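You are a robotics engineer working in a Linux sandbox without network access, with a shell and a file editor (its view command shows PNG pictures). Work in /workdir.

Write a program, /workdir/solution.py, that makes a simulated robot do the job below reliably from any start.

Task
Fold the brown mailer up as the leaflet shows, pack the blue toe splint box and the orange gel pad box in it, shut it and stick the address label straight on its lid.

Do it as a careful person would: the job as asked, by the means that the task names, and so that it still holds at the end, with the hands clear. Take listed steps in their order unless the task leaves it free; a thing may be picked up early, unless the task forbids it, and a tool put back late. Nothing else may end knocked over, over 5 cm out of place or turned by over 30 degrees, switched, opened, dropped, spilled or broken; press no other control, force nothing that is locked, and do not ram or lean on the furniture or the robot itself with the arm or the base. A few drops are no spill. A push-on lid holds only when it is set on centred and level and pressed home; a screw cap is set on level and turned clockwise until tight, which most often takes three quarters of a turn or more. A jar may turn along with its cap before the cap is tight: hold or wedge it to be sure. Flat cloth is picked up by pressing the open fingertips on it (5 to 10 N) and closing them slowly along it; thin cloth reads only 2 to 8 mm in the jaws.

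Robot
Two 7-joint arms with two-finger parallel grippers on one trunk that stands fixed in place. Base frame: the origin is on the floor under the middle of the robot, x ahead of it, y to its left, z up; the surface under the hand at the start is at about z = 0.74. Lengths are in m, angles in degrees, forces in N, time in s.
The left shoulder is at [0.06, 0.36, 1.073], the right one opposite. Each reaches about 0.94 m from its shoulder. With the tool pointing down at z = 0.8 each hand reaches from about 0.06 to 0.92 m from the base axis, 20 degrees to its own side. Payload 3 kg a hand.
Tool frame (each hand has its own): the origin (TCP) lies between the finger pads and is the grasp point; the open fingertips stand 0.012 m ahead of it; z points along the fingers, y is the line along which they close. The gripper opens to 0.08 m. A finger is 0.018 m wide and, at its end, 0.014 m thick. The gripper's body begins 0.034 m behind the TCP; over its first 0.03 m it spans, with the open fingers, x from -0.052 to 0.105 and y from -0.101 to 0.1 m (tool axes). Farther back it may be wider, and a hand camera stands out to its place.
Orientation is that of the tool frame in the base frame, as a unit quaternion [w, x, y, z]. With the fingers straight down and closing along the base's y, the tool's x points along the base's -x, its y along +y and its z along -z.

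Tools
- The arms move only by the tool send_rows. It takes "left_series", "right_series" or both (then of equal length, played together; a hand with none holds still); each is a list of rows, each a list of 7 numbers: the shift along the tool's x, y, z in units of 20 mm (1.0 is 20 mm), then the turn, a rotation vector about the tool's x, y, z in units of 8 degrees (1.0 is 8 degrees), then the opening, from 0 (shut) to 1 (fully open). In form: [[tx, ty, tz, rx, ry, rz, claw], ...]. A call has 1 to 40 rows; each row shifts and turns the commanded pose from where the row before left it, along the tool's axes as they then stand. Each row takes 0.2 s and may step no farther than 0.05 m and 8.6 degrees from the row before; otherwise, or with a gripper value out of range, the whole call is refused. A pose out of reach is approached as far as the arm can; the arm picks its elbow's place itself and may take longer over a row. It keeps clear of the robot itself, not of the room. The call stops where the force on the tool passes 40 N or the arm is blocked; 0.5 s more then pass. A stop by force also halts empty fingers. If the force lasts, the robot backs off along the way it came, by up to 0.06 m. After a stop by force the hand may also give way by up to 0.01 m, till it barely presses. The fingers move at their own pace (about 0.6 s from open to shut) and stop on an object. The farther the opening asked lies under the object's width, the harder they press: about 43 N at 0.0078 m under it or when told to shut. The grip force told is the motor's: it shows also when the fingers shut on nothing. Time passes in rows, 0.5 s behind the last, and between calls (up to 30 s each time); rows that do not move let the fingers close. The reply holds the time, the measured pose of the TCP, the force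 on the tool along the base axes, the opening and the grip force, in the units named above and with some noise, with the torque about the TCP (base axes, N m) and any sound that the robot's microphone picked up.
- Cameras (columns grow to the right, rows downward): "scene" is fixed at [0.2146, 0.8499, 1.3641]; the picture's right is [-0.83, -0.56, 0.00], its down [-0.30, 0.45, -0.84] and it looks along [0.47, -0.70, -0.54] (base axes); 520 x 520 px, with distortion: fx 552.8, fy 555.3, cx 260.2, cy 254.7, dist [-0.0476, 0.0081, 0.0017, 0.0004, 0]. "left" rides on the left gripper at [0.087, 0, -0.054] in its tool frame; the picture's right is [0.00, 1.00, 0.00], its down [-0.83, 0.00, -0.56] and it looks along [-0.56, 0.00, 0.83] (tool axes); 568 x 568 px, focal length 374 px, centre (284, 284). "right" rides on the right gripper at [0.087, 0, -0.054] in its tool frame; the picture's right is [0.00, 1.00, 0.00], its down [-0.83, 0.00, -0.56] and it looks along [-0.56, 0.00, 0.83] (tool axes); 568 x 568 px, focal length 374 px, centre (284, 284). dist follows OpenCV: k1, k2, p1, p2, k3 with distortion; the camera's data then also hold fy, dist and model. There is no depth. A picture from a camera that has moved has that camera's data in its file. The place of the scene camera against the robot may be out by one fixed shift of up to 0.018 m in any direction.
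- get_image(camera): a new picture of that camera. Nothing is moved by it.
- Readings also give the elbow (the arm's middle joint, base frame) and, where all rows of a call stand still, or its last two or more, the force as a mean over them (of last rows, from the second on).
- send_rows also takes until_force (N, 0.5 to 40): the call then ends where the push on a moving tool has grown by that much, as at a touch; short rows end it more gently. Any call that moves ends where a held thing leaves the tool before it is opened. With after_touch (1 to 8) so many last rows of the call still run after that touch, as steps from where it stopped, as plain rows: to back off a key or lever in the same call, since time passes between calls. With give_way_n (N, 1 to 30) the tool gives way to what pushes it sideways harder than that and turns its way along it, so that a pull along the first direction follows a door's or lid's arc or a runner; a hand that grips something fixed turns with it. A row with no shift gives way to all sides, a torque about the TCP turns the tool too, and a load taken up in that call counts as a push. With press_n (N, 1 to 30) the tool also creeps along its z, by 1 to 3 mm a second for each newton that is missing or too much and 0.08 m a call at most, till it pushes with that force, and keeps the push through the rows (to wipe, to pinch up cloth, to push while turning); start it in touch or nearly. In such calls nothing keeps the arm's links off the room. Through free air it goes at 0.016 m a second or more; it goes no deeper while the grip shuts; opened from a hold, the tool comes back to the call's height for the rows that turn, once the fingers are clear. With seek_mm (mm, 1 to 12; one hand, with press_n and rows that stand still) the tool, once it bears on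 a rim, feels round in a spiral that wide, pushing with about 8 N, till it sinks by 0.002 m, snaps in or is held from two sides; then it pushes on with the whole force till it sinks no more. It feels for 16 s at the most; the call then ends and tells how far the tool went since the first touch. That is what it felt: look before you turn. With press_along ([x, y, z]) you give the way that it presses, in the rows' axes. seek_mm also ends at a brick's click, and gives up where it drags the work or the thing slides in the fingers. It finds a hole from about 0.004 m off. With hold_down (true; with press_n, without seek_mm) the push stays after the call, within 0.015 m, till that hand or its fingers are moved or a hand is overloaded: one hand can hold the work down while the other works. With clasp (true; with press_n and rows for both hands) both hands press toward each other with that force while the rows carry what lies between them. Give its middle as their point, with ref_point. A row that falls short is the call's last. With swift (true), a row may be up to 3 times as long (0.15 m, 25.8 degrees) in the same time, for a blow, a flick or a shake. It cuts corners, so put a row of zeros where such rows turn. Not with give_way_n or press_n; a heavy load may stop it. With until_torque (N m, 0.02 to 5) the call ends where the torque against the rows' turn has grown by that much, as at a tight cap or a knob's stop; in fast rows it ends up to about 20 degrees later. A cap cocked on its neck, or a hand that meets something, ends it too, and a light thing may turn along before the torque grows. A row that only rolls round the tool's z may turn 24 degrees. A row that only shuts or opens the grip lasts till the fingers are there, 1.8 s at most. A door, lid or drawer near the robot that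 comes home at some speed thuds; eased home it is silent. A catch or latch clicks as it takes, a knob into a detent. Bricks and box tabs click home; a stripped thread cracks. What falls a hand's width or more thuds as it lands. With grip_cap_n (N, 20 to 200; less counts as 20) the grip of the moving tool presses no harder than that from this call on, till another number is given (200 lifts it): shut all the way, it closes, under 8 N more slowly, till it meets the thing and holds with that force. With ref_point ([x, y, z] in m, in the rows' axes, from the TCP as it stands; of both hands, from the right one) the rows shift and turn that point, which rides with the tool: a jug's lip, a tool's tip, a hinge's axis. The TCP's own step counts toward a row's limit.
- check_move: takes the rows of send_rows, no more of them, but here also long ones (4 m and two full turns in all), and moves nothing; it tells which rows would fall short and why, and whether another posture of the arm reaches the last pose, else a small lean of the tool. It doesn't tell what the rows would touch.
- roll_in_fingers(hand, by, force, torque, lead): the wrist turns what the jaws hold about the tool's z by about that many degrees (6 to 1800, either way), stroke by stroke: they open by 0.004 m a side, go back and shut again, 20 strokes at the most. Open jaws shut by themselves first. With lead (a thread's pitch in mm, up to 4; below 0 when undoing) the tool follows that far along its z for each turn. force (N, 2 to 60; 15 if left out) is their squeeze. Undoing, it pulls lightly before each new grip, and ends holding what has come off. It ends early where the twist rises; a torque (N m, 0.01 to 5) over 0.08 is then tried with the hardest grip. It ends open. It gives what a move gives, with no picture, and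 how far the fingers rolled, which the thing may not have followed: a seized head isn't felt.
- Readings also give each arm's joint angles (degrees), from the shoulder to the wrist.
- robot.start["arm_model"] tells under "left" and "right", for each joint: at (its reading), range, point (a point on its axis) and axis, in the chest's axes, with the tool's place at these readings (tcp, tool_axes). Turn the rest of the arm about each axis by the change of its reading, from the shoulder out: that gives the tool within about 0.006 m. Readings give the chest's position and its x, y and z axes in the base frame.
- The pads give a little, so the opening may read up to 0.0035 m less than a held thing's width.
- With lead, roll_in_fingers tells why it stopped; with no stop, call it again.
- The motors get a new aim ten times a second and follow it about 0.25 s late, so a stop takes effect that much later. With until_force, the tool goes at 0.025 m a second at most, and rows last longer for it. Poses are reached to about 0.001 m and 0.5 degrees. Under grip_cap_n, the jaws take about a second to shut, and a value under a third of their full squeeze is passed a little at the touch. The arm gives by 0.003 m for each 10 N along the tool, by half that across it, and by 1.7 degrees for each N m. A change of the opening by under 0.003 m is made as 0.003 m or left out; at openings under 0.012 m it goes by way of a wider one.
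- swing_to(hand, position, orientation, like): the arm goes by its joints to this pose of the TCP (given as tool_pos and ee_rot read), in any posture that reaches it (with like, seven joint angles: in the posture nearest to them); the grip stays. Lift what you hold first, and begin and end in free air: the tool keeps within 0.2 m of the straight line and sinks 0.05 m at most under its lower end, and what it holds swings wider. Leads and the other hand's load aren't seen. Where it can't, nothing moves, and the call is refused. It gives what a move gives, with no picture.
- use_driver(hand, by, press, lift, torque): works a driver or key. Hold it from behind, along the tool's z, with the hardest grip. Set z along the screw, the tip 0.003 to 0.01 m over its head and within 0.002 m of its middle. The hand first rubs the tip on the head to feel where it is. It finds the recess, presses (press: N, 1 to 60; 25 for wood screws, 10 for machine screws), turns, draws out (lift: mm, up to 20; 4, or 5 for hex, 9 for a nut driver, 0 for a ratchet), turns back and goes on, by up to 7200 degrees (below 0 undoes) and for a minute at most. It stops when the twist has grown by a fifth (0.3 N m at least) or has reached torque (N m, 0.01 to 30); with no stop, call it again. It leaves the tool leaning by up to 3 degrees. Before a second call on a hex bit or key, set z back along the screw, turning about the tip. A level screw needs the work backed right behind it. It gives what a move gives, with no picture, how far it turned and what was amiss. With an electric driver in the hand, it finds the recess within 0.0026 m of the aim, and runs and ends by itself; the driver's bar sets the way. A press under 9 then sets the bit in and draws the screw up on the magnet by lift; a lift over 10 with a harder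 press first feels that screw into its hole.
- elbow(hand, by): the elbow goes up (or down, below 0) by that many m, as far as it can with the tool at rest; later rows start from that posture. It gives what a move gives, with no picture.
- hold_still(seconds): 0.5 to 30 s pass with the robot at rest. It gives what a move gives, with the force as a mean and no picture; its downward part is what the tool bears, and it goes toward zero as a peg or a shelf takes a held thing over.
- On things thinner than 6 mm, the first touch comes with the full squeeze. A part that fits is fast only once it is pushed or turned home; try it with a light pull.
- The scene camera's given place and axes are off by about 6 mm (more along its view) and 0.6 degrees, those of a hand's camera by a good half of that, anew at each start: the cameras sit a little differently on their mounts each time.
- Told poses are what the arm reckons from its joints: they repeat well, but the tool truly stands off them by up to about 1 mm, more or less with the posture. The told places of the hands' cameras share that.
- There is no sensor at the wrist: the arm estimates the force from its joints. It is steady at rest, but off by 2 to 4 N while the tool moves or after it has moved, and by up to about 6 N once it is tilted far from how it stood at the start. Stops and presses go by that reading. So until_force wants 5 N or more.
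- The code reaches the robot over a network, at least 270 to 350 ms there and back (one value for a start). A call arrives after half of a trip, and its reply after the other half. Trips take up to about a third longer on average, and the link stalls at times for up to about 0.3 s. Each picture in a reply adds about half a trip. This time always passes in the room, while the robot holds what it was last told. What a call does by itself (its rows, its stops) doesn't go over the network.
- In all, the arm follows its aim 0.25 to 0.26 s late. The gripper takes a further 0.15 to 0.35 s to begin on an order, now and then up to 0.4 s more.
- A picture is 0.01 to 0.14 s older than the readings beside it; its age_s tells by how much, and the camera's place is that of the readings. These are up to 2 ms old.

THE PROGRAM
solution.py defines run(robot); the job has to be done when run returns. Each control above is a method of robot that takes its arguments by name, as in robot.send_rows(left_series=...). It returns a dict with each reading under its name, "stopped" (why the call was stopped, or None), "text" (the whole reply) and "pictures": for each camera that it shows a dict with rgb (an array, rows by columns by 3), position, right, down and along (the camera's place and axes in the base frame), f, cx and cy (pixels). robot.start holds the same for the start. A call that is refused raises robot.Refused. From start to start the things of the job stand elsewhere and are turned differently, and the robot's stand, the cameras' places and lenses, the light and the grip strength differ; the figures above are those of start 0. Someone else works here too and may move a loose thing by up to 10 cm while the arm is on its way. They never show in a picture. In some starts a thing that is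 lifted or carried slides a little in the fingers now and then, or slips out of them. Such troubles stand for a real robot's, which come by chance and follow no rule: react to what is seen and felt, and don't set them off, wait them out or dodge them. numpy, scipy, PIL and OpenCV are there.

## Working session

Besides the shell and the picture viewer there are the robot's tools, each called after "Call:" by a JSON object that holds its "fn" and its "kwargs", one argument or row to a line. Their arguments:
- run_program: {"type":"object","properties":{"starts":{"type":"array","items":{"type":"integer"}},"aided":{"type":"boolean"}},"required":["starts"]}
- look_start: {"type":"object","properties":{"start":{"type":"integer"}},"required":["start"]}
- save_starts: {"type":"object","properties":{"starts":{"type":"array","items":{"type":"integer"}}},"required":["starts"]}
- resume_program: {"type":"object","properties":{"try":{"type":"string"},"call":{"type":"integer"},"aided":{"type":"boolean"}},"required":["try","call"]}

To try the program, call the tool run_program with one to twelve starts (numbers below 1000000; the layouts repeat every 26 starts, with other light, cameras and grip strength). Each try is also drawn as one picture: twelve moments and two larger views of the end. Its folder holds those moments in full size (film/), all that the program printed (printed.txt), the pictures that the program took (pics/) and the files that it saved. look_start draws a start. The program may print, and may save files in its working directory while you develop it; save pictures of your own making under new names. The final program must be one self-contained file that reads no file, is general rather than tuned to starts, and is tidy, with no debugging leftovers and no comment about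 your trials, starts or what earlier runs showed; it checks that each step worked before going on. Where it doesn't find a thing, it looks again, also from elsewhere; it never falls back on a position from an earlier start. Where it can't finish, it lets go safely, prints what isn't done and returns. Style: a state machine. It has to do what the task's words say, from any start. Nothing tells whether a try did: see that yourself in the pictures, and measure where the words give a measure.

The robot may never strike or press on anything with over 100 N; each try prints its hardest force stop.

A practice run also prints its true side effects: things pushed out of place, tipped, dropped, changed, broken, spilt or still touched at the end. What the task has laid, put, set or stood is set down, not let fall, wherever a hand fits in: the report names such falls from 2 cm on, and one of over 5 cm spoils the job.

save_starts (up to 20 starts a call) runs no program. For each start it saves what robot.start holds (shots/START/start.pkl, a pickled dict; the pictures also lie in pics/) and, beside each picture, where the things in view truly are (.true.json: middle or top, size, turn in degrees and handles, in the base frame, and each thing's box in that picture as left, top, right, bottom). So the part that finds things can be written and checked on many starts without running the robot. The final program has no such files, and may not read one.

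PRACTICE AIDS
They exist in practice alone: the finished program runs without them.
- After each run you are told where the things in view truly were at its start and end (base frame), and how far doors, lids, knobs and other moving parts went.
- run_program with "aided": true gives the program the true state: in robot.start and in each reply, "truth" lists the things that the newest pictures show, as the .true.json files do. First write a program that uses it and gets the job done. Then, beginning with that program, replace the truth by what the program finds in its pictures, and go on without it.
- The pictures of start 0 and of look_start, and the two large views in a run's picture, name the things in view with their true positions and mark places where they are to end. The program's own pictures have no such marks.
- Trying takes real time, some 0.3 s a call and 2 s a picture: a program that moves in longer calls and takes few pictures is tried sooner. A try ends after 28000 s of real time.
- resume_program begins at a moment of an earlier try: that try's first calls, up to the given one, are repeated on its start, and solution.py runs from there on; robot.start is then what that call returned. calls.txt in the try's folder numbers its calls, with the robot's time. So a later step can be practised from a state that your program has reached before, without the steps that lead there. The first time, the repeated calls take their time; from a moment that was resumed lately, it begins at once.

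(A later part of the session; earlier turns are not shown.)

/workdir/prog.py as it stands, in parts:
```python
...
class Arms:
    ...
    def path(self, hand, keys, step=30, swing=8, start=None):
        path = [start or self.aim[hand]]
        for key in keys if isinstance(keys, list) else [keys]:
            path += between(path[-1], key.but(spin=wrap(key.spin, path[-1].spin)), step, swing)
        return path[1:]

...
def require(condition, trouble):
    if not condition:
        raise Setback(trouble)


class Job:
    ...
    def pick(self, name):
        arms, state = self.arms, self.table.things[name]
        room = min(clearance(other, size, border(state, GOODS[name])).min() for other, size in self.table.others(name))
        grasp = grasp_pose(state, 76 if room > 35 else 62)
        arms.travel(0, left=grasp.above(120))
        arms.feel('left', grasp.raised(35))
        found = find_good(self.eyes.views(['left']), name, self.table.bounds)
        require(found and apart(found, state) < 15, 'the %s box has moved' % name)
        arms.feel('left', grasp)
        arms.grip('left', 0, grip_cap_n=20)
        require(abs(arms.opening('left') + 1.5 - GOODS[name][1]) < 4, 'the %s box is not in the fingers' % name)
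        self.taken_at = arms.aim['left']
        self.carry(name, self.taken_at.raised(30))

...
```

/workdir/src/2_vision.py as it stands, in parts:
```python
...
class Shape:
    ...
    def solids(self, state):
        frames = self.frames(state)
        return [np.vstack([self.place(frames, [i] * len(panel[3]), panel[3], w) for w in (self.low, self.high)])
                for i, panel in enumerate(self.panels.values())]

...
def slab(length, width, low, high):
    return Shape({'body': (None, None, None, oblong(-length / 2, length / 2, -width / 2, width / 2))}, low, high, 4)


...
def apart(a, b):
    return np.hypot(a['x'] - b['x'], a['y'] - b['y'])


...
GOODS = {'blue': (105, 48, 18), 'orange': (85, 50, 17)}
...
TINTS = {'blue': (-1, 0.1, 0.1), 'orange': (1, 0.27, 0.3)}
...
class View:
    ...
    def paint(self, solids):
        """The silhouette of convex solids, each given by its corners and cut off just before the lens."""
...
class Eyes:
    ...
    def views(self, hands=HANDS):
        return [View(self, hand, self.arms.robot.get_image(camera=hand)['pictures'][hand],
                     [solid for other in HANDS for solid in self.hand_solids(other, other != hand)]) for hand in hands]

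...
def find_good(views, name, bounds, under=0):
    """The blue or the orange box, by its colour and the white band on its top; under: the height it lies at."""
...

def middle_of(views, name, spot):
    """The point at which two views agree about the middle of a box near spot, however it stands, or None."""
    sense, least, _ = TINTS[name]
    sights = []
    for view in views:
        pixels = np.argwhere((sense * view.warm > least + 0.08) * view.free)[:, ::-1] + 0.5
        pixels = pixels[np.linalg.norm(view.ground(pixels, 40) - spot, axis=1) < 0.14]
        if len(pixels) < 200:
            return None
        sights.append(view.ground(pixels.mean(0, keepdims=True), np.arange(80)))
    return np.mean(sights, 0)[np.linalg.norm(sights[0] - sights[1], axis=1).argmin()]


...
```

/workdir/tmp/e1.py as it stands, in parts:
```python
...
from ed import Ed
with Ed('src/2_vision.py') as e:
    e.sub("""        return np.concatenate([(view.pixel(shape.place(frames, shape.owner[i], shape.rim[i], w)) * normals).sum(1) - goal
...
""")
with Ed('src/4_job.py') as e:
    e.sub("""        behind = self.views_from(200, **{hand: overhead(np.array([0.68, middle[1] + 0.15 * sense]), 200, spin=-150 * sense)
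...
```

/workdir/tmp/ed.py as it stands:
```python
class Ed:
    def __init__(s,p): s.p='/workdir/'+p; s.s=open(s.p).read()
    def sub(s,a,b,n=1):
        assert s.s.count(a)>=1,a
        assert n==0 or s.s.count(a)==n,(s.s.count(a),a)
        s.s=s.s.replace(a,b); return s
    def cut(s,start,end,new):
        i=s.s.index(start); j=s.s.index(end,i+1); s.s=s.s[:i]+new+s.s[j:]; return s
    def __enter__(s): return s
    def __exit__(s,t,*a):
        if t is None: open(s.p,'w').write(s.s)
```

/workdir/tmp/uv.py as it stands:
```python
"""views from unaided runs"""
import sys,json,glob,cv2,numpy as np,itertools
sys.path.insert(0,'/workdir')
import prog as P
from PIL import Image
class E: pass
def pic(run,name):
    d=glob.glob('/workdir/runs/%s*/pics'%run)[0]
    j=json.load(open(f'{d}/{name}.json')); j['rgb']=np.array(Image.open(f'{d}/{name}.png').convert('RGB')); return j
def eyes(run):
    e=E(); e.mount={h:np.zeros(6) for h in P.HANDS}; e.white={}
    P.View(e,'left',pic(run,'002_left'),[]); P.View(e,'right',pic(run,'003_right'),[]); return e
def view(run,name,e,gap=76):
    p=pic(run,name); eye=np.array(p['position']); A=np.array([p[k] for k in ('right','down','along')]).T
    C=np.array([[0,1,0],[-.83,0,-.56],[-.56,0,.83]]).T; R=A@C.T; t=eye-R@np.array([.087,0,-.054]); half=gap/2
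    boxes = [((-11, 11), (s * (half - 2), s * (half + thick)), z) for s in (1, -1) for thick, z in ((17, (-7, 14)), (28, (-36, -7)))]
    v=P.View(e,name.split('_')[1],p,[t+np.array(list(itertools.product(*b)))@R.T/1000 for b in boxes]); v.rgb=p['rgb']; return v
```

```bash
cd /workdir; python3 - <<'EOF'
import sys; sys.path.insert(0,'tmp')
from ed import Ed
with Ed('src/2_vision.py') as e:
    e.sub('''def middle_of(views, name, spot):''','''def lies_at(view, name, state):
    """Whether a close view shows the colour of a box inside its outline at state, and none of it round about."""
    length, width, height = GOODS[name]
    sense, least, _ = TINTS[name]
    tinted = (sense * view.warm > least) * view.free
    near, wide = (view.paint(slab(length + more, width + more, 0, height).solids(state)) for more in (12, 70))
    return (tinted * near).sum() > 0.12 * near.sum() and (tinted * (wide - near)).sum() < 0.02 * near.sum()


def middle_of(views, name, spot):''')
with Ed('src/4_job.py') as e:
    e.sub('''        found = find_good(self.eyes.views(['left']), name, self.table.bounds)
        require(found and apart(found, state) < 15, 'the %s box has moved' % name)
''','''        require(lies_at(*self.eyes.views(['left']), name, state), 'the %s box has moved' % name)
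''')
EOF
cat src/*.py > prog.py
for d in runs/08[1-9]*; do grep -H -B1 -i "TEXT.*\(slip\|left the\|leaves\|held\)" $d/trace.txt 2>/dev/null | cut -c1-190; done | head -70; grep -c . runs/090*/printed.txt; cat runs/090*/printed.txt
```

```text
runs/081_start0/trace.txt- 566.6  R3 (90 -2 23) F(-0 -1 4) g9.2 back=81 Router=90 Rinner=119 M(481 101 -105 t0)
runs/081_start0/trace.txt:##   567 TEXT stopped in row 3 (right hand): the held thing left the tool; the commanded pose is now the measured one
--
runs/081_start0/trace.txt- 595.2  R4 (90 -2 21) F(-2 -1 3) g9.2 M(481 101 -105 t0)
runs/081_start0/trace.txt:##   595 TEXT stopped in row 4 (right hand): the held thing left the tool; the commanded pose is now the measured one
--
runs/081_start0/trace.txt- 624.2  R4 (89 -1 19) F(-1 -2 3) g9.6 Rtop=81
runs/081_start0/trace.txt:##   624 TEXT stopped in row 2 (right hand): the held thing left the tool; the commanded pose is now the measured one
runs/082_start1/trace.txt- 576.0  R1 (89 -3 23) F(-1 -2 -0) g9.4
runs/082_start1/trace.txt:##   576 TEXT stopped in row 1 (right hand): the held thing left the tool; the commanded pose is now the measured one
--
runs/082_start1/trace.txt-##   690 TEXT heard: click, click
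runs/082_start1/trace.txt:##   690 TEXT stopped in row 3 (left hand): the held thing left the tool; the commanded pose is now the measured one
--
runs/082_start1/trace.txt- 785.3  L20 (-285 44 44) F(1 2 -0) g32.8 J3,20,-5,141,5,19,-96
runs/082_start1/trace.txt:##   785 TEXT stopped in row 15 (left hand): the held thing left the tool; the commanded pose is now the measured one
runs/082_start2/trace.txt- 616.9  R4 (88 -3 29) F(0 1 0) g8.6 Rtop=57 Rinner=122
runs/082_start2/trace.txt:##   617 TEXT stopped in row 3 (right hand): the held thing left the tool; the commanded pose is now the measured one
runs/082_start3/trace.txt- 662.4  R1 (89 -3 22) F(0 -0 1) g9.1
runs/082_start3/trace.txt:##   662 TEXT stopped in row 1 (right hand): the held thing left the tool; the commanded pose is now the measured one
runs/082_start4/trace.txt- 850.3  L14 (-182 -36 91) F(-2 2 -0) g36.9
runs/082_start4/trace.txt:##   850 TEXT stopped in row 3 (left hand): the held thing left the tool; the commanded pose is now the measured one
runs/083_start12/trace.txt- 764.7  L21 (-385 -0 41) F(1 -1 -0) g35.7 J-31,19,13,144,-14,17,-93
runs/083_start12/trace.txt:##   765 TEXT stopped in row 12 (left hand): the held thing left the tool; the commanded pose is now the measured one
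--
runs/083_start12/trace.txt- 825.0  L2 (-289 241 39) F(0 0 -0) g43.5
runs/083_start12/trace.txt:##   825 TEXT stopped in row 2 (left hand): the held thing left the tool; the commanded pose is now the measured one
runs/083_start4/trace.txt-  35.9  L8 (-426 265 39) F(-0 1 1) g31.2
runs/083_start4/trace.txt:##   36 TEXT stopped in row 7 (left hand): the held thing left the tool; the commanded pose is now the measured one
--
runs/083_start4/trace.txt- 745.0  R1 (88 -0 27) F(2 1 -1) g9.1 Rinner=117
runs/083_start4/trace.txt:##   745 TEXT stopped in row 1 (right hand): the held thing left the tool; the commanded pose is now the measured one
--
runs/083_start4/trace.txt- 917.2  L22 (-303 227 39) F(1 2 -2) g25.3
runs/083_start4/trace.txt:##   917 TEXT stopped in row 1 (left hand): the held thing left the tool; the commanded pose is now the measured one
runs/083_start5/trace.txt- 835.7  L10 (-206 1 50) F(2 -0 -0) g0.5
runs/083_start5/trace.txt:##   836 TEXT stopped in row 1 (left hand): the held thing left the tool; the commanded pose is now the measured one
runs/083_start8/trace.txt- 788.5  L18 (-245 71 44) F(1 -0 -0) g33.8 J4,28,-2,126,2,26,-90
runs/083_start8/trace.txt:##   788 TEXT stopped in row 14 (left hand): the held thing left the tool; the commanded pose is now the measured one
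runs/085_start26/trace.txt- 591.3  R4 (89 -3 27) F(-2 -1 1) g9.7 Rtop=58 M(482 100 -105 t1)
runs/085_start26/trace.txt:##   591 TEXT stopped in row 4 (right hand): the held thing left the tool; the commanded pose is now the measured one
--
runs/085_start26/trace.txt- 774.2  L32 (-441 160 40) F(-1 1 -0) g28.9
runs/085_start26/trace.txt:##   774 TEXT stopped in row 1 (left hand): the held thing left the tool; the commanded pose is now the measured one
--
runs/085_start26/trace.txt- 806.1  L2 (-441 161 39) F(-1 1 -1) g41.0
runs/085_start26/trace.txt:##   806 TEXT stopped in row 2 (left hand): the held thing left the tool; the commanded pose is now the measured one
runs/085_start28/trace.txt- 638.2  R1 (89 -2 21) F(0 -1 3) g9.4 Rtop=61 M(482 100 -105 t0)
runs/085_start28/trace.txt:##   638 TEXT stopped in row 1 (right hand): the held thing left the tool; the commanded pose is now the measured one
runs/085_start30/trace.txt- 679.1  R1 (89 -2 21) F(-2 -1 2) g9.3 Rtop=60
runs/085_start30/trace.txt:##   679 TEXT stopped in row 1 (right hand): the held thing left the tool; the commanded pose is now the measured one
runs/085_start36/trace.txt- 637.1  R4 (89 -2 25) F(-0 0 0) g9.3 Rtop=59 Rinner=120 M(529 140 -105 t0)
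runs/085_start36/trace.txt:##   637 TEXT stopped in row 4 (right hand): the held thing left the tool; the commanded pose is now the measured one
runs/085_start37/trace.txt- 577.9  R1 (88 -3 21) F(-2 1 1) g9.4 M(481 101 -105 t0)
runs/085_start37/trace.txt:##   578 TEXT stopped in row 1 (right hand): the held thing left the tool; the commanded pose is now the measured one
runs/090_start52/printed.txt:5
runs/090_start56/printed.txt:2
runs/090_start59/printed.txt:1
runs/090_start61/printed.txt:1
Could not pack the toe splint box: the blue box slipped out of the fingers.
Could not pack the toe splint box: the blue box has moved.
Could not pack the toe splint box: the blue box has moved.
Could not pack the toe splint box: the blue box has moved.
Not done: pack the toe splint box; pack the gel pad box; shut the lid; lay the label on the lid; press the label down.
Could not pack the gel pad box: the orange box has moved.
The mailer is packed, shut and labelled.
The mailer is packed, shut and labelled.
The mailer is packed, shut and labelled.
```

```bash
cd /workdir; cat src/1_motion.py
```

```text
"""Folds a roll-end mailer, packs two small boxes in it, shuts it and labels its lid.

Places in the base frame are in m. Places in the frame of a thing (u, v, w) are in mm;
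the mailer's u runs along its front wall, its v toward the lid and its w up from the table.
A flat flap can only be lifted where it overhangs the table, so the mailer is turned from
step to step to bring the next flap over the front edge.
"""
import itertools
from enum import Enum
from functools import partial

import cv2
import numpy as np
from scipy.ndimage import map_coordinates
from scipy.optimize import least_squares
from scipy.spatial.distance import cdist
from scipy.spatial.transform import Rotation

TABLE = 0.74
HANDS = ('left', 'right')
OUTWARD = {'left': 1, 'right': -1}
SHOULDER = {'left': np.array([0.06, 0.36]), 'right': np.array([0.06, -0.36])}
SPIN_MID = {'left': -60, 'right': 60}       # middle of the range in which each wrist turns
UP = np.array([0, 0, 1.0])


class Setback(Exception):
    """A step did not work out and is to be tried again."""


class OutOfReach(Setback):
    """The arm could not take a pose."""


# ---------------------------------------------------------------- geometry

def other(hand):
    return HANDS[hand == 'left']


def turn(degrees):
    return Rotation.from_rotvec(np.radians(degrees)).as_matrix()


def wrap(angle, middle=0, period=360):
    return (angle - middle + period / 2) % period - period / 2 + middle


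def ray(angle):
    return np.array([np.cos(np.radians(angle)), np.sin(np.radians(angle))])


def oblong(u0, u1, v0, v1):
    return [(u0, v0), (u1, v0), (u1, v1), (u0, v1)]


class Pose:
    """A hand: the point between its fingertips, its spin about the vertical (0 with the camera
    toward the robot), its lean (degrees toward x and y) and the gap of its fingers (mm)."""

    def __init__(self, tip, spin, lean=(0, 0), gap=0):
        self.tip, self.spin, self.lean, self.gap = np.array(tip, float), spin, np.array(lean, float), gap
        self.axes = turn([-lean[1], lean[0], 0]) @ turn([0, 0, spin]) @ np.diag([-1.0, 1, -1])
        self.tcp = self.tip - 0.012 * self.axes[:, 2]

    def but(self, **changes):
        return Pose(**{'tip': self.tip, 'spin': self.spin, 'lean': self.lean, 'gap': self.gap, **changes})

    def raised(self, mm):
        return self.but(tip=self.tip + UP * mm / 1000)

    def above(self, height):
        return self.raised(max(0, height - self.height))

    def backed(self, mm):
        return self.but(tip=self.tip - self.axes[:, 2] * mm / 1000)

    def matches(self, pose):
        return np.linalg.norm(self.tip - pose.tip) < 0.003 and abs(self.axes - pose.axes).max() < 0.02

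    def points(self, mm):
        return self.tcp + np.asarray(mm) @ self.axes.T / 1000

    @property
    def height(self):
        return (self.tip[2] - TABLE) * 1000


def between(a, b, step=30, swing=8):
    """Poses from a (left out) to b, at most step mm and swing degrees apart."""
    angle = np.hypot(b.spin - a.spin, np.linalg.norm(b.lean - a.lean))
    count = max(1, int(np.ceil(max(np.linalg.norm(b.tip - a.tip) * 1000 / step, angle / swing))))
    return [Pose(a.tip + (b.tip - a.tip) * k, a.spin + (b.spin - a.spin) * k,
                 a.lean + (b.lean - a.lean) * k, a.gap + (b.gap - a.gap) * k)
            for k in np.arange(1, count + 1) / count]


def arc(pose_at, start, end, step=8):
    return [pose_at(a) for a in np.linspace(start, end, max(1, int(np.ceil(abs(end - start) / step))) + 1)[1:]]


class Frame:
    """The frame of a thing on the table; with side -1 its u is mirrored."""

    def __init__(self, centre, yaw, side=1):
        self.centre, self.yaw, self.side = np.array([centre[0], centre[1], TABLE]), yaw, side
        self.axes = turn([0, 0, yaw]) @ np.diag([side, 1.0, 1])

    def at(self, u, v, w=0):
        return self.centre + self.axes @ np.array([u, v, w]) / 1000

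    def of(self, point):
        return (point - self.centre) @ self.axes * 1000

    def sided(self, side):
        return Frame(self.centre, self.yaw, side)

    def pose(self, tip, camera, lean=(0, 0), gap=0, contact=(0, 0, 0)):
        """camera: the direction in which the hand's camera stands out;
        contact: the point of the fingers (tool axes, from their tips) that is put at tip."""
        x = self.axes[:2, :2] @ ray(camera)
        pose = Pose(self.at(*tip), np.degrees(np.arctan2(-x[1], -x[0])), self.axes[:2, :2] @ np.array(lean, float), gap)
        return pose.but(tip=pose.tip - pose.axes @ (np.array(contact) * [1, self.side, 1]) / 1000)

    def shifted(self, pose, u=0, v=0, w=0):
        return pose.but(tip=pose.tip + self.at(u, v, w) - self.centre)


# The hand as balls (x, y, z, radius in tool axes): body, camera, cable block, wrist and fingers.
HAND_BALLS = np.array([(0, y, z, 30) for y in range(-81, 82, 27) for z in (-56, -82)]
                      + [(95, 0, -66, 26), (55, 0, -83, 16), (-41, 0, -63, 26), (0, 58, -132, 38)]
                      + [(0, 0, z, 50) for z in range(-260, -129, 43)] + [(0, 0, -12, 26)], float)


def hand_balls(tcp, axes):
    return np.c_[tcp * 1000 + HAND_BALLS[:, :3] @ axes.T, HAND_BALLS[:, 3]]


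def gap_between(a, b):
    """The gap (mm) between two sets of balls."""
    return (cdist(a[:, :3], b[:, :3]) - a[:, 3, None] - b[:, 3]).min()


def hand_gap(a, b):
    return gap_between(hand_balls(a.tcp, a.axes), hand_balls(b.tcp, b.axes))


class Joints:
    """The joints of an arm (degrees). The robot follows rows with as little motion of them as it can."""

    def __init__(self, start, hand):
        model, chest = start['arm_model'][hand], np.array(start['chest axes'])
        self.hand, self.zero, self.range = hand, np.array(model['at']), np.array(model['range'])
        self.points = np.array([*model['point'], model['tcp']]) @ chest + start['chest position']
        self.axes, self.tool = np.array(model['axis']) @ chest, (np.array(model['tool_axes']) @ chest).T

    def links(self, angles):
        """The points of the joints and the TCP, the joints' axes and the tool's axes."""
        rotation, points, axes = np.eye(3), [self.points[0]], []
        for i, bend in enumerate(turn(self.axes * (angles - self.zero)[:, None])):
            axes.append(rotation @ self.axes[i])
            rotation = rotation @ bend
            points.append(points[-1] + rotation @ (self.points[i + 1] - self.points[i]))
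        return np.array(points), np.array(axes), rotation @ self.tool

    def solve(self, angles, pose):
        """The posture for pose that the arm comes to from angles; None if there is none."""
        for _ in range(25):
            points, axes, tool = self.links(angles)
            error = np.r_[pose.tcp - points[7], 0.3 * Rotation.from_matrix(pose.axes @ tool.T).as_rotvec()]
            if np.linalg.norm(error) < 5e-4:
                return angles
            rates = np.c_[np.cross(axes, points[7] - points[:7]), 0.3 * axes]
            step = np.degrees(rates @ np.linalg.solve(rates.T @ rates + 1e-4 * np.eye(6), error))
            angles = np.clip(angles + step * min(1, 12 / abs(step).max()), *self.range.T)
        return None

    def rough(self, pose, twist=0, roll=0, bend=50):
        """A first guess of the posture for pose, by the twist of the upper arm and the roll and bend of the wrist."""
        ahead, aside = pose.tcp[:2] - SHOULDER[self.hand]
        bearing = np.degrees(np.arctan2(-OUTWARD[self.hand] * aside, ahead))
        spin = OUTWARD[self.hand] * wrap(pose.spin, SPIN_MID[self.hand])
        return np.array([bearing - 0.8 * twist, 35 - pose.height / 7, twist, 130, roll, bend, bearing + spin - roll])

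    def plain(self, pose):
        angles = self.solve(self.rough(pose), pose)
        return self.rough(pose) if angles is None else angles

    def courses(self, path):
        """The postures along a path from each way of taking its first pose, with a merit: a course
        is the better the farther it keeps from the joints' ends and the less it twists and whips."""
        courses = []
        for twist, wrist in itertools.product(range(-60, 73, 12), ((0, 30), (90, 25), (-90, 25), (0, -15))):
            way = [self.solve(self.rough(path[0], twist, *wrist), path[0])]
            if way[0] is None or abs(way[0][2]) > 70 or any(abs(way[0] - known[0]).max() < 7 for _, known in courses):
                continue
            while len(way) <= len(path) and way[-1] is not None:
                way.append(self.solve(way[-1], path[len(way) - 1]))
            way = np.array([angles for angles in way if angles is not None])
            slack = min((way - self.range[:, 0]).min(), (self.range[:, 1] - way).min(), 15)
            whip = max(abs(np.diff(way, axis=0)).max(), 12) - 12
            courses.append((slack - whip - abs(way[0, 2]) / 6 - 50 * (len(path) + 1 - len(way)), way))
        return courses

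    def balls(self, way):
        """The room that the forearm with the wrist takes in these postures, and that of the hand."""
        arm, hand = [], []
        for points, axes, tool in map(self.links, way):
            elbow, wrist, flange = points[3], points[4], points[7] - 0.207 * tool[:, 2]
            centres = [*np.linspace(elbow, wrist, 7)[:6], wrist + 0.03 * axes[5], wrist - 0.03 * axes[5], flange]
            arm.append(np.c_[np.array(centres) * 1000, [75] * 5 + [60] * 3 + [52]])
            hand.append(hand_balls(points[7], tool))
        return np.vstack(arm), np.vstack(hand)


# ---------------------------------------------------------------- motion

class Arms:
    """Moves the hands along lists of poses and keeps track of where they were sent."""

    def __init__(self, robot):
        self.robot, self.reply = robot, robot.start
        self.bearing = set()        # hands that press on the work and must keep their aim
        self.heard = ''
        self.joints = {hand: Joints(robot.start, hand) for hand in HANDS}
        self.aim = {}
        for hand in HANDS:
            self.aim[hand] = self.measured(hand)

    def measured(self, hand):
        w, x, y, z = self.reply[hand + '_ee_rot']
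        axes = Rotation.from_quat([x, y, z, w]).as_matrix()
        back = -axes[:, 2]
        tilt = max(np.hypot(back[0], back[1]), 1e-9)
        lean = back[:2] / tilt * np.degrees(np.arctan2(tilt, back[2]))
        camera = turn([lean[1], -lean[0], 0]) @ axes[:, 0]
        aim = self.aim.get(hand)
        spin = wrap(np.degrees(np.arctan2(-camera[1], -camera[0])), aim.spin if aim else SPIN_MID[hand])
        return Pose(self.reply[hand + '_tool_pos'] - 0.012 * back, spin, lean, aim.gap if aim else self.opening(hand))

    def force(self, hand):
        return np.array(self.reply[hand + '_force'])

    def opening(self, hand):
        return self.reply[hand + '_opening'] * 1000

    def rows(self, hand, path):
        rows = []
        for a, b in zip([self.aim[hand]] + path, path):
            shift = a.axes.T @ (b.tcp - a.tcp) / 0.02
            swing = np.degrees(Rotation.from_matrix(a.axes.T @ b.axes).as_rotvec()) / 8
            rows.append([float(x) for x in (*shift, *swing, np.clip(b.gap / 80, 0, 1))])
        return rows

    def note(self, reply):
        self.reply = reply
        self.heard += str(reply.get('heard', ''))

    def send(self, paths, **options):
        """Plays the paths together. Returns False if until_force ended them early."""
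        paths = {**{hand: [self.aim[hand]] for hand in self.bearing}, **paths}
        count = max(map(len, paths.values()))
        paths = {hand: path + path[-1:] * (count - len(path)) for hand, path in paths.items()}
        while count:
            part = {hand: path[:40] for hand, path in paths.items()}
            self.note(self.robot.send_rows(**{h + '_series': self.rows(h, p) for h, p in part.items()}, **options))
            short, stopped = any('reach' in key for key in self.reply), self.reply['stopped']
            for hand in part:
                self.aim[hand] = part[hand][-1]
                if short or stopped:
                    self.aim[hand] = self.measured(hand)
            if short:
                raise OutOfReach('a pose was out of reach')
            if stopped and 'left the tool' in stopped:
                return self.send({h: self.rejoin(h, p) for h, p in paths.items()}, **options)
            if stopped and ('limit' in stopped or 'until_force' not in options):
                raise Setback('a hand was stopped: ' + stopped[:80])
            if stopped:
                return False
            paths = {hand: path[40:] for hand, path in paths.items()}
            count = max(0, count - 40)
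        return True

    def rejoin(self, hand, path):
        """What is left of an interrupted path."""
        aim = self.aim[hand]
        nearest = int(np.argmin([np.linalg.norm(p.tip - aim.tip) + 1e-3 * abs(p.spin - aim.spin) for p in path]))
        return between(aim, path[nearest], 10) + path[nearest + 1:]

    def path(self, hand, keys, step=30, swing=8, start=None):
        path = [start or self.aim[hand]]
        for key in keys if isinstance(keys, list) else [keys]:
            path += between(path[-1], key.but(spin=wrap(key.spin, path[-1].spin)), step, swing)
        return path[1:]

    def move(self, hand, keys, step=30, swing=8, **options):
        return self.send({hand: self.path(hand, keys, step, swing)}, **options)

    def routes(self, hand, goal, height):
        """Ways up to height, across and down: turning on the way, at its end, or at its start."""
        start, goal = self.aim[hand], goal.but(spin=wrap(goal.spin, SPIN_MID[hand]))
        a, b = start.above(height), goal.above(height)
        rise = between(start, a, 35) if a.height > start.height + 0.1 else []
        sink = between(b, goal, 25) if b.height > goal.height + 0.1 else []
        turning = [a.but(tip=b.tip), b.but(tip=a.tip)]
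        return [rise + across + sink for across in
                [between(a, b, 40)] + [between(a, via, 40) + between(via, b, 40) for via in turning]]

    def travel(self, height, **goals):
        """Takes one hand or both to their goals by the quickest ways that keep them apart."""
        self.bearing -= set(goals)
        ways = [self.routes(h, goals[h], height) if h in goals else [[self.aim[h]]] for h in HANDS]
        plans = []
        for left, right in itertools.product(*ways):
            plans += [(left, right), ([self.aim['left']] * len(right) + left, right),
                      (left, [self.aim['right']] * len(left) + right)][:3 if len(goals) == 2 else 1]
        enough = min(25, hand_gap(*self.aim.values()) - 2, hand_gap(ways[0][0][-1], ways[1][0][-1]) - 2)

        def merit(plan):
            count = max(map(len, plan))
            gap = min(hand_gap(*(path[min(i, len(path) - 1)] for path in plan)) for i in range(count))
            return min(gap, enough), -count
        self.send({hand: path for hand, path in zip(HANDS, max(plans, key=merit)) if hand in goals})

    def angles(self, hand):
        return np.array(self.reply[hand + '_joint angles'])

    def swing(self, hand, pose, angles=None):
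        """Goes through free air by the joints, to pose in the posture nearest to angles, or in the plain one."""
        if angles is None:
            angles = self.joints[hand].plain(pose)
        if self.aim[hand].matches(pose) and abs(self.angles(hand) - angles).max() < 15:
            return
        try:
            self.note(self.robot.swing_to(hand=hand, position=pose.tcp.tolist(), like=angles.tolist(),
                                          orientation=np.roll(Rotation.from_matrix(pose.axes).as_quat(), 1).tolist()))
        except self.robot.Refused:
            return self.travel(0, **{hand: pose})
        self.aim[hand] = pose.but(spin=wrap(pose.spin, SPIN_MID[hand]), gap=self.aim[hand].gap)
        self.aim[hand] = self.measured(hand)
        if self.reply['stopped']:
            raise Setback('the %s arm was stopped' % hand)

    def courses(self, hand, keys):
        return self.joints[hand].courses(keys[:1] + self.path(hand, keys[1:], 25, 8, keys[0]))

    def enter(self, hand, keys, work=None, after=()):
        """Swings the hand to the first of the keys, in a posture from which it can follow them and those after.
        The posture leaves the arms most room along the keys or, if the other hand has work ahead, during that."""
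        def merit(pair):
            (own, _, (arm, fist)), (theirs, (other_arm, other_fist)) = pair
            room = min(gap_between(arm, np.vstack([other_arm, other_fist])), gap_between(fist, other_arm))
            return own + theirs + min(room, 70)
        partner, last = other(hand), len(self.path(hand, keys[1:], 25, 8, keys[0]))
        ours = [(own, way[0], self.joints[hand].balls(way[last::-2][:1 if work else None]))
                for own, way in self.courses(hand, [*keys, *after])]
        others = [(own, self.joints[partner].balls(way[::-2]))
                  for own, way in (self.courses(partner, work) if work else [(0, [self.angles(partner)])])]
        if not (ours and others):
            raise OutOfReach('the work is out of reach')
        self.swing(hand, keys[0], max(itertools.product(ours, others), key=merit)[0][1])

    def release(self, tops):
        """Raises the hands to these poses and opens them."""
        self.bearing -= set(tops)
        if any(self.aim[hand].gap < 80 or not self.aim[hand].matches(top) for hand, top in tops.items()):
            self.send({hand: self.path(hand, [top, top.but(gap=80)]) for hand, top in tops.items()})

    def feel(self, hand, goal):
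        """Goes slowly to a goal that should be free."""
        if not self.move(hand, goal, 5, until_force=12):
            raise Setback('the %s hand met something' % hand)

    def press(self, hand, force, clearance):
        """Bears down on the surface that lies clearance mm under the fingertips; the arm gives 1 mm for 3 N."""
        idle = self.force(hand)[2]
        self.bearing.add(hand)
        self.move(hand, self.aim[hand].raised(-clearance - force / 3), 2.5)
        for _ in range(4):
            missing = force - (self.force(hand)[2] - idle)
            if abs(missing) < 3:
                break
            self.move(hand, self.aim[hand].raised(-missing / 3), 2.5)

    def lift(self, hand, mm):
        self.bearing.discard(hand)
        self.move(hand, [self.aim[hand].raised(12), self.aim[hand].raised(mm)], 20)
        actual = self.measured(hand)
        if np.linalg.norm(actual.tip - self.aim[hand].tip) > 0.0012:
            self.aim[hand] = actual

    def grip(self, hand, gap, **options):
        self.send({hand: [self.aim[hand].but(gap=gap)]}, **options)

    def wait(self, seconds):
        self.note(self.robot.hold_still(seconds=seconds))
```

```bash
cd /workdir; cat mk.sh; grep -n "find_good\|lies_at" mock.py | head; cp prog.py solution.py; cp prog.py tmp/prog_091.py; python3 -m pyflakes solution.py 2>/dev/null; awk 'length>120' solution.py | wc -l; python3 - <<'EOF'
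import sys; sys.path.insert(0,'tmp')
import uv, prog as P
e=uv.eyes('090_start52')
for n in ('415','434','452'): print(P.lies_at(uv.view('090_start52',n+'_left',e),'blue',{'x':654.9,'y':538.6,'yaw':-66}))
EOF
```

```text
#!/bin/bash
cd /workdir; cat src/*.py > prog.py; export OMP_NUM_THREADS=1; for k in "$@"; do python3 mock.py 1 $k > tmp/m_$k.txt 2>&1 & done; wait; for k in "$@"; do cat tmp/m_$k.txt; done | grep -v 'is packed' | cut -c1-${W:-170}
80:    P.Eyes.views=views; P.track_mailer=lambda v,s,f:{**s,**f}; P.find_good=lambda v,n,*a:dict(J.table.things[n]); P.find_feeder=lambda *a:J.table.things['feeder']; P.find_label=lambda *a:L; P.label_over_lid=lambda v,f,*a:P.state_of(f)
0
True
True
True
```

Call:
{"fn": "run_program", "kwargs": {
  "starts": [13,14,15,16,17,18,19,20,21,22,23,24],
  "aided": false
}}

```text
start 13: the program ran to its end; ended at 1018 s after 453 calls; force stops 1, the hardest at 40 N; side effects: none; picture: runs/091_start13/film.png
truly, at the start (base frame, m): brown mailer middle [0.634, -0.123, 0.741], turned 43.0 degrees; blue toe splint box middle [0.528, 0.401, 0.749], turned 87.0 degrees; brown mailer inside top [0.631, -0.12, 0.743], turned 43.0 degrees; orange gel pad box middle [0.533, 0.207, 0.748], turned -133.0 degrees; address label middle [0.625, -0.446, 0.815], turned -66.0 degrees; brown mailer right lid wing middle [0.593, 0.075, 0.741], turned to 0.0 degrees (shut 90.0, open 0.0); brown mailer right back ear middle [0.66, 0.017, 0.741], turned to 0.0 degrees (shut 90.0, open 0.0); brown mailer tuck flap middle [0.462, 0.064, 0.741], turned to -0.0 degrees (shut 90.0, open 0.0); brown mailer lid middle [0.517, 0.004, 0.741], turned to -0.0 degrees (shut 90.0, open 0.0); brown mailer left front ear middle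 [0.607, -0.264, 0.741], turned to -0.0 degrees (shut 90.0, open 0.0); brown mailer left outer wall middle [0.542, -0.207, 0.741], turned to -0.0 degrees (shut 90.0, open 0.0); brown mailer left wall top middle [0.517, -0.23, 0.741], turned to 0.0 degrees (shut 90.0, open 0.0); brown mailer left inner wall middle [0.493, -0.253, 0.741], turned to 0.0 degrees (shut 90.0, open 0.0); label feeder middle [0.664, -0.429, 0.777], turned -66.0 degrees; brown mailer front wall middle [0.692, -0.187, 0.741], turned to 0.0 degrees (shut 90.0, open 0.0); brown mailer right inner wall middle [0.774, 0.006, 0.741], turned to 0.0 degrees (shut 90.0, open 0.0)
truly, at the end (base frame, m): brown mailer middle [0.524, 0.094, 0.741], turned 0.0 degrees; address label middle [0.524, 0.095, 0.802], turned 0.0 degrees; brown mailer front wall middle [0.524, 0.037, 0.772], turned to 89.4 degrees (shut 90.0, open 0.0); brown mailer tuck flap middle [0.524, 0.04, 0.771], turned to 88.2 degrees (shut 90.0, open 0.0); brown mailer lid middle [0.524, 0.095, 0.8], turned to 91.4 degrees (shut 90.0, open 0.0); brown mailer right wall top middle [0.614, 0.094, 0.803], turned to 86.1 degrees (shut 90.0, open 0.0); brown mailer left wall top middle [0.433, 0.094, 0.803], turned to 88.1 degrees (shut 90.0, open 0.0); brown mailer right lid wing middle [0.606, 0.095, 0.778], turned to 89.0 degrees (shut 90.0, open 0.0); brown mailer left lid wing middle [0.441, 0.095, 0.778], turned to 89.0 degrees (shut 90.0, open 0.0); brown mailer right inner wall middle [0.61, 0.094, 0.773], turned to 93.2 degrees (shut 90.0, open 0.0); brown mailer left inner wall middle [0.437, 0.094, 0.773], turned to 91.3 degrees (shut 90.0, open 0.0); brown mailer right outer wall middle [0.617, 0.094, 0.772], turned to 89.6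 degrees (shut 90.0, open 0.0); brown mailer left outer wall middle [0.43, 0.094, 0.772], turned to 89.5 degrees (shut 90.0, open 0.0); brown mailer back wall middle [0.524, 0.15, 0.772], turned to 91.0 degrees (shut 90.0, open 0.0)
truly, parts that move: brown mailer right lid wing turns from 90 (shut) to 0 (open) degrees: 0 at the start, 0 to 148.5 on the way, 89 at the end; brown mailer right back ear turns from 90 (shut) to 0 (open) degrees: 0 at the start, -73.6 to 134.1 on the way, 89.5 at the end; brown mailer tuck flap turns from 90 (shut) to 0 (open) degrees: -0 at the start, -0 to 163.7 on the way, 88.2 at the end; brown mailer lid turns from 90 (shut) to 0 (open) degrees: -0 at the start, -114 to 91.5 on the way, 91.4 at the end; brown mailer left front ear turns from 90 (shut) to 0 (open) degrees: -0 at the start, -0 to 153.2 on the way, 89.5 at the end; brown mailer left outer wall turns from 90 (shut) to 0 (open) degrees: -0 at the start, -0.4 to 90.4 on the way, 89.5 at the end; brown mailer left wall top turns from 90 (shut) to 0 (open) degrees: 0 at the start, 0 to 99.1 on the way, 88.1 at the end; brown mailer left inner wall turns from 90 (shut) to 0 (open) degrees: 0 at the start, 0 to 108.2 on the way, 91.3 at the end
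Could not crease the wings of the lid: a hand was stopped: stopped in row 22 (right hand): the force on the tool passed its limit at 40 N (.
The mailer is packed, shut and labelled.

start 14: the program ran to its end; ended at 1022 s after 455 calls; force stops 1, the hardest at 40 N; side effects: none; picture: runs/091_start14/film.png
truly, at the start (base frame, m): brown mailer middle [0.569, 0.002, 0.741], turned 39.0 degrees; blue toe splint box middle [0.514, 0.421, 0.749], turned 146.0 degrees; brown mailer inside top [0.567, 0.005, 0.743], turned 39.0 degrees; orange gel pad box middle [0.68, 0.488, 0.748], turned -155.0 degrees; address label middle [0.5, -0.233, 0.815], turned -85.0 degrees; label feeder middle [0.543, -0.23, 0.777], turned -85.0 degrees; brown mailer front wall middle [0.624, -0.066, 0.741], turned to 0.0 degrees (shut 90.0, open 0.0); brown mailer left front ear middle [0.534, -0.137, 0.741], turned to -0.0 degrees (shut 90.0, open 0.0); brown mailer right lid wing middle [0.542, 0.202, 0.741], turned to 0.0 degrees (shut 90.0, open 0.0); brown mailer tuck flap middle [0.41, 0.2, 0.741], turned to -0.0 degrees (shut 90.0, open 0.0); brown mailer right back ear middle [0.605, 0.14, 0.741], turned to 0.0 degrees (shut 90.0, open 0.0); brown mailer lid middle [0.461, 0.136, 0.741], turned to -0.0 degrees (shut 90.0, open 0.0); brown mailer right front ear middle [0.713, 0.007, 0.741], turned to -0.0 degrees (shut 90.0, open 0.0); brown mailer left outer wall middle [0.473, -0.076, 0.741], turned to -0.0 degrees (shut 90.0, open 0.0); brown mailer left wall top middle [0.446, -0.097, 0.741], turned to 0.0 degrees (shut 90.0, open 0.0); brown mailer left inner wall middle [0.42, -0.118, 0.741], turned to 0.0 degrees (shut 90.0, open 0.0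)
truly, at the end (base frame, m): brown mailer middle [0.525, 0.145, 0.741], turned 0.0 degrees; address label middle [0.524, 0.146, 0.802], turned 1.0 degrees; brown mailer front wall middle [0.525, 0.088, 0.772], turned to 89.2 degrees (shut 90.0, open 0.0); brown mailer tuck flap middle [0.525, 0.091, 0.771], turned to 88.3 degrees (shut 90.0, open 0.0); brown mailer lid middle [0.525, 0.145, 0.8], turned to 91.3 degrees (shut 90.0, open 0.0); brown mailer left wall top middle [0.435, 0.144, 0.803], turned to 88.7 degrees (shut 90.0, open 0.0); brown mailer right wall top middle [0.615, 0.145, 0.803], turned to 85.9 degrees (shut 90.0, open 0.0); brown mailer left lid wing middle [0.443, 0.145, 0.778], turned to 89.0 degrees (shut 90.0, open 0.0); brown mailer right lid wing middle [0.607, 0.146, 0.778], turned to 89.0 degrees (shut 90.0, open 0.0); brown mailer left inner wall middle [0.439, 0.144, 0.773], turned to 90.6 degrees (shut 90.0, open 0.0); brown mailer right inner wall middle [0.611, 0.145, 0.773], turned to 93.4 degrees (shut 90.0, open 0.0); brown mailer left outer wall middle [0.431, 0.144, 0.772], turned to 89.5 degrees (shut 90.0, open 0.0); brown mailer right outer wall middle [0.618, 0.145, 0.772], turned to 89.6 degrees (shut 90.0, open 0.0); label feeder middle [0.543, -0.23, 0.777], turned -85.0 degrees; brown mailer back wall middle [0.525, 0.201, 0.772], turned to 91.1 degrees (shut 90.0, open 0.0)
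truly, parts that move: brown mailer front wall turns from 90 (shut) to 0 (open) degrees: 0 at the start, 0 to 131.7 on the way, 89.2 at the end; brown mailer left front ear turns from 90 (shut) to 0 (open) degrees: -0 at the start, -0 to 150.5 on the way, 89.5 at the end; brown mailer right lid wing turns from 90 (shut) to 0 (open) degrees: 0 at the start, 0 to 149.8 on the way, 89 at the end; brown mailer tuck flap turns from 90 (shut) to 0 (open) degrees: -0 at the start, -0 to 160.1 on the way, 88.3 at the end; brown mailer right back ear turns from 90 (shut) to 0 (open) degrees: 0 at the start, -70.1 to 142.6 on the way, 89.5 at the end; brown mailer lid turns from 90 (shut) to 0 (open) degrees: -0 at the start, -113 to 91.3 on the way, 91.3 at the end; brown mailer right front ear turns from 90 (shut) to 0 (open) degrees: -0 at the start, -0 to 147.6 on the way, 89.5 at the end; brown mailer left outer wall turns from 90 (shut) to 0 (open) degrees: -0 at the start, -0.4 to 90.4 on the way, 89.5 at the end
Could not raise the back wall: a hand was stopped: stopped in row 1 (right hand): the force on the tool passed its limit at 40 N (t.
The mailer is packed, shut and labelled.

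start 15: the program ran to its end; ended at 1062 s after 460 calls; force stops 0; side effects: none; picture: runs/091_start15/film.png
truly, at the start (base frame, m): brown mailer middle [0.55, 0.106, 0.741], turned -106.0 degrees; blue toe splint box middle [0.657, 0.44, 0.749], turned 31.0 degrees; brown mailer inside top [0.554, 0.104, 0.743], turned -106.0 degrees; orange gel pad box middle [0.745, 0.303, 0.748], turned -149.0 degrees; address label middle [0.723, -0.256, 0.815], turned -107.0 degrees; brown mailer right inner wall middle [0.496, -0.078, 0.741], turned to 0.0 degrees (shut 90.0, open 0.0); brown mailer right wall top middle [0.505, -0.046, 0.741], turned to 0.0 degrees (shut 90.0, open 0.0); brown mailer right outer wall middle [0.515, -0.013, 0.741], turned to -0.0 degrees (shut 90.0, open 0.0); brown mailer right back ear middle [0.6, -0.029, 0.741], turned to 0.0 degrees (shut 90.0, open 0.0); brown mailer right front ear middle [0.435, 0.019, 0.741], turned to -0.0 degrees (shut 90.0, open 0.0); brown mailer right lid wing middle [0.687, -0.043, 0.741], turned to 0.0 degrees (shut 90.0, open 0.0); brown mailer left front ear middle [0.5, 0.24, 0.741], turned to -0.0 degrees (shut 90.0, open 0.0); brown mailer back wall middle [0.634, 0.081, 0.741], turned to -0.0 degrees (shut 90.0, open 0.0); brown mailer front wall middle [0.467, 0.13, 0.741], turned to 0.0 degrees (shut 90.0, open 0.0); brown mailer left inner wall middle [0.604, 0.289, 0.741], turned to 0.0 degrees (shut 90.0, open 0.0); brown mailer left wall top middle [0.594, 0.257, 0.741], turned to 0.0 degrees (shut 90.0, open 0.0)
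truly, at the end (base frame, m): address label middle [0.566, 0.1, 0.802], turned 1.0 degrees; brown mailer front wall middle [0.566, 0.041, 0.772], turned to 89.3 degrees (shut 90.0, open 0.0); brown mailer tuck flap middle [0.566, 0.044, 0.771], turned to 88.3 degrees (shut 90.0, open 0.0); brown mailer lid middle [0.565, 0.098, 0.8], turned to 91.3 degrees (shut 90.0, open 0.0); brown mailer left wall top middle [0.475, 0.096, 0.803], turned to 89.9 degrees (shut 90.0, open 0.0); brown mailer right wall top middle [0.655, 0.1, 0.803], turned to 86.1 degrees (shut 90.0, open 0.0); brown mailer left lid wing middle [0.483, 0.097, 0.778], turned to 89.0 degrees (shut 90.0, open 0.0); brown mailer right lid wing middle [0.647, 0.1, 0.778], turned to 89.0 degrees (shut 90.0, open 0.0); brown mailer left inner wall middle [0.479, 0.096, 0.773], turned to 89.4 degrees (shut 90.0, open 0.0); brown mailer left outer wall middle [0.471, 0.096, 0.772], turned to 89.5 degrees (shut 90.0, open 0.0); brown mailer right inner wall middle [0.651, 0.1, 0.773], turned to 93.3 degrees (shut 90.0, open 0.0); brown mailer right outer wall middle [0.658, 0.1, 0.772], turned to 89.6 degrees (shut 90.0, open 0.0); brown mailer back wall middle [0.564, 0.154, 0.772], turned to 91.1 degrees (shut 90.0, open 0.0); label feeder middle [0.764, -0.269, 0.777], turned -107.0 degrees
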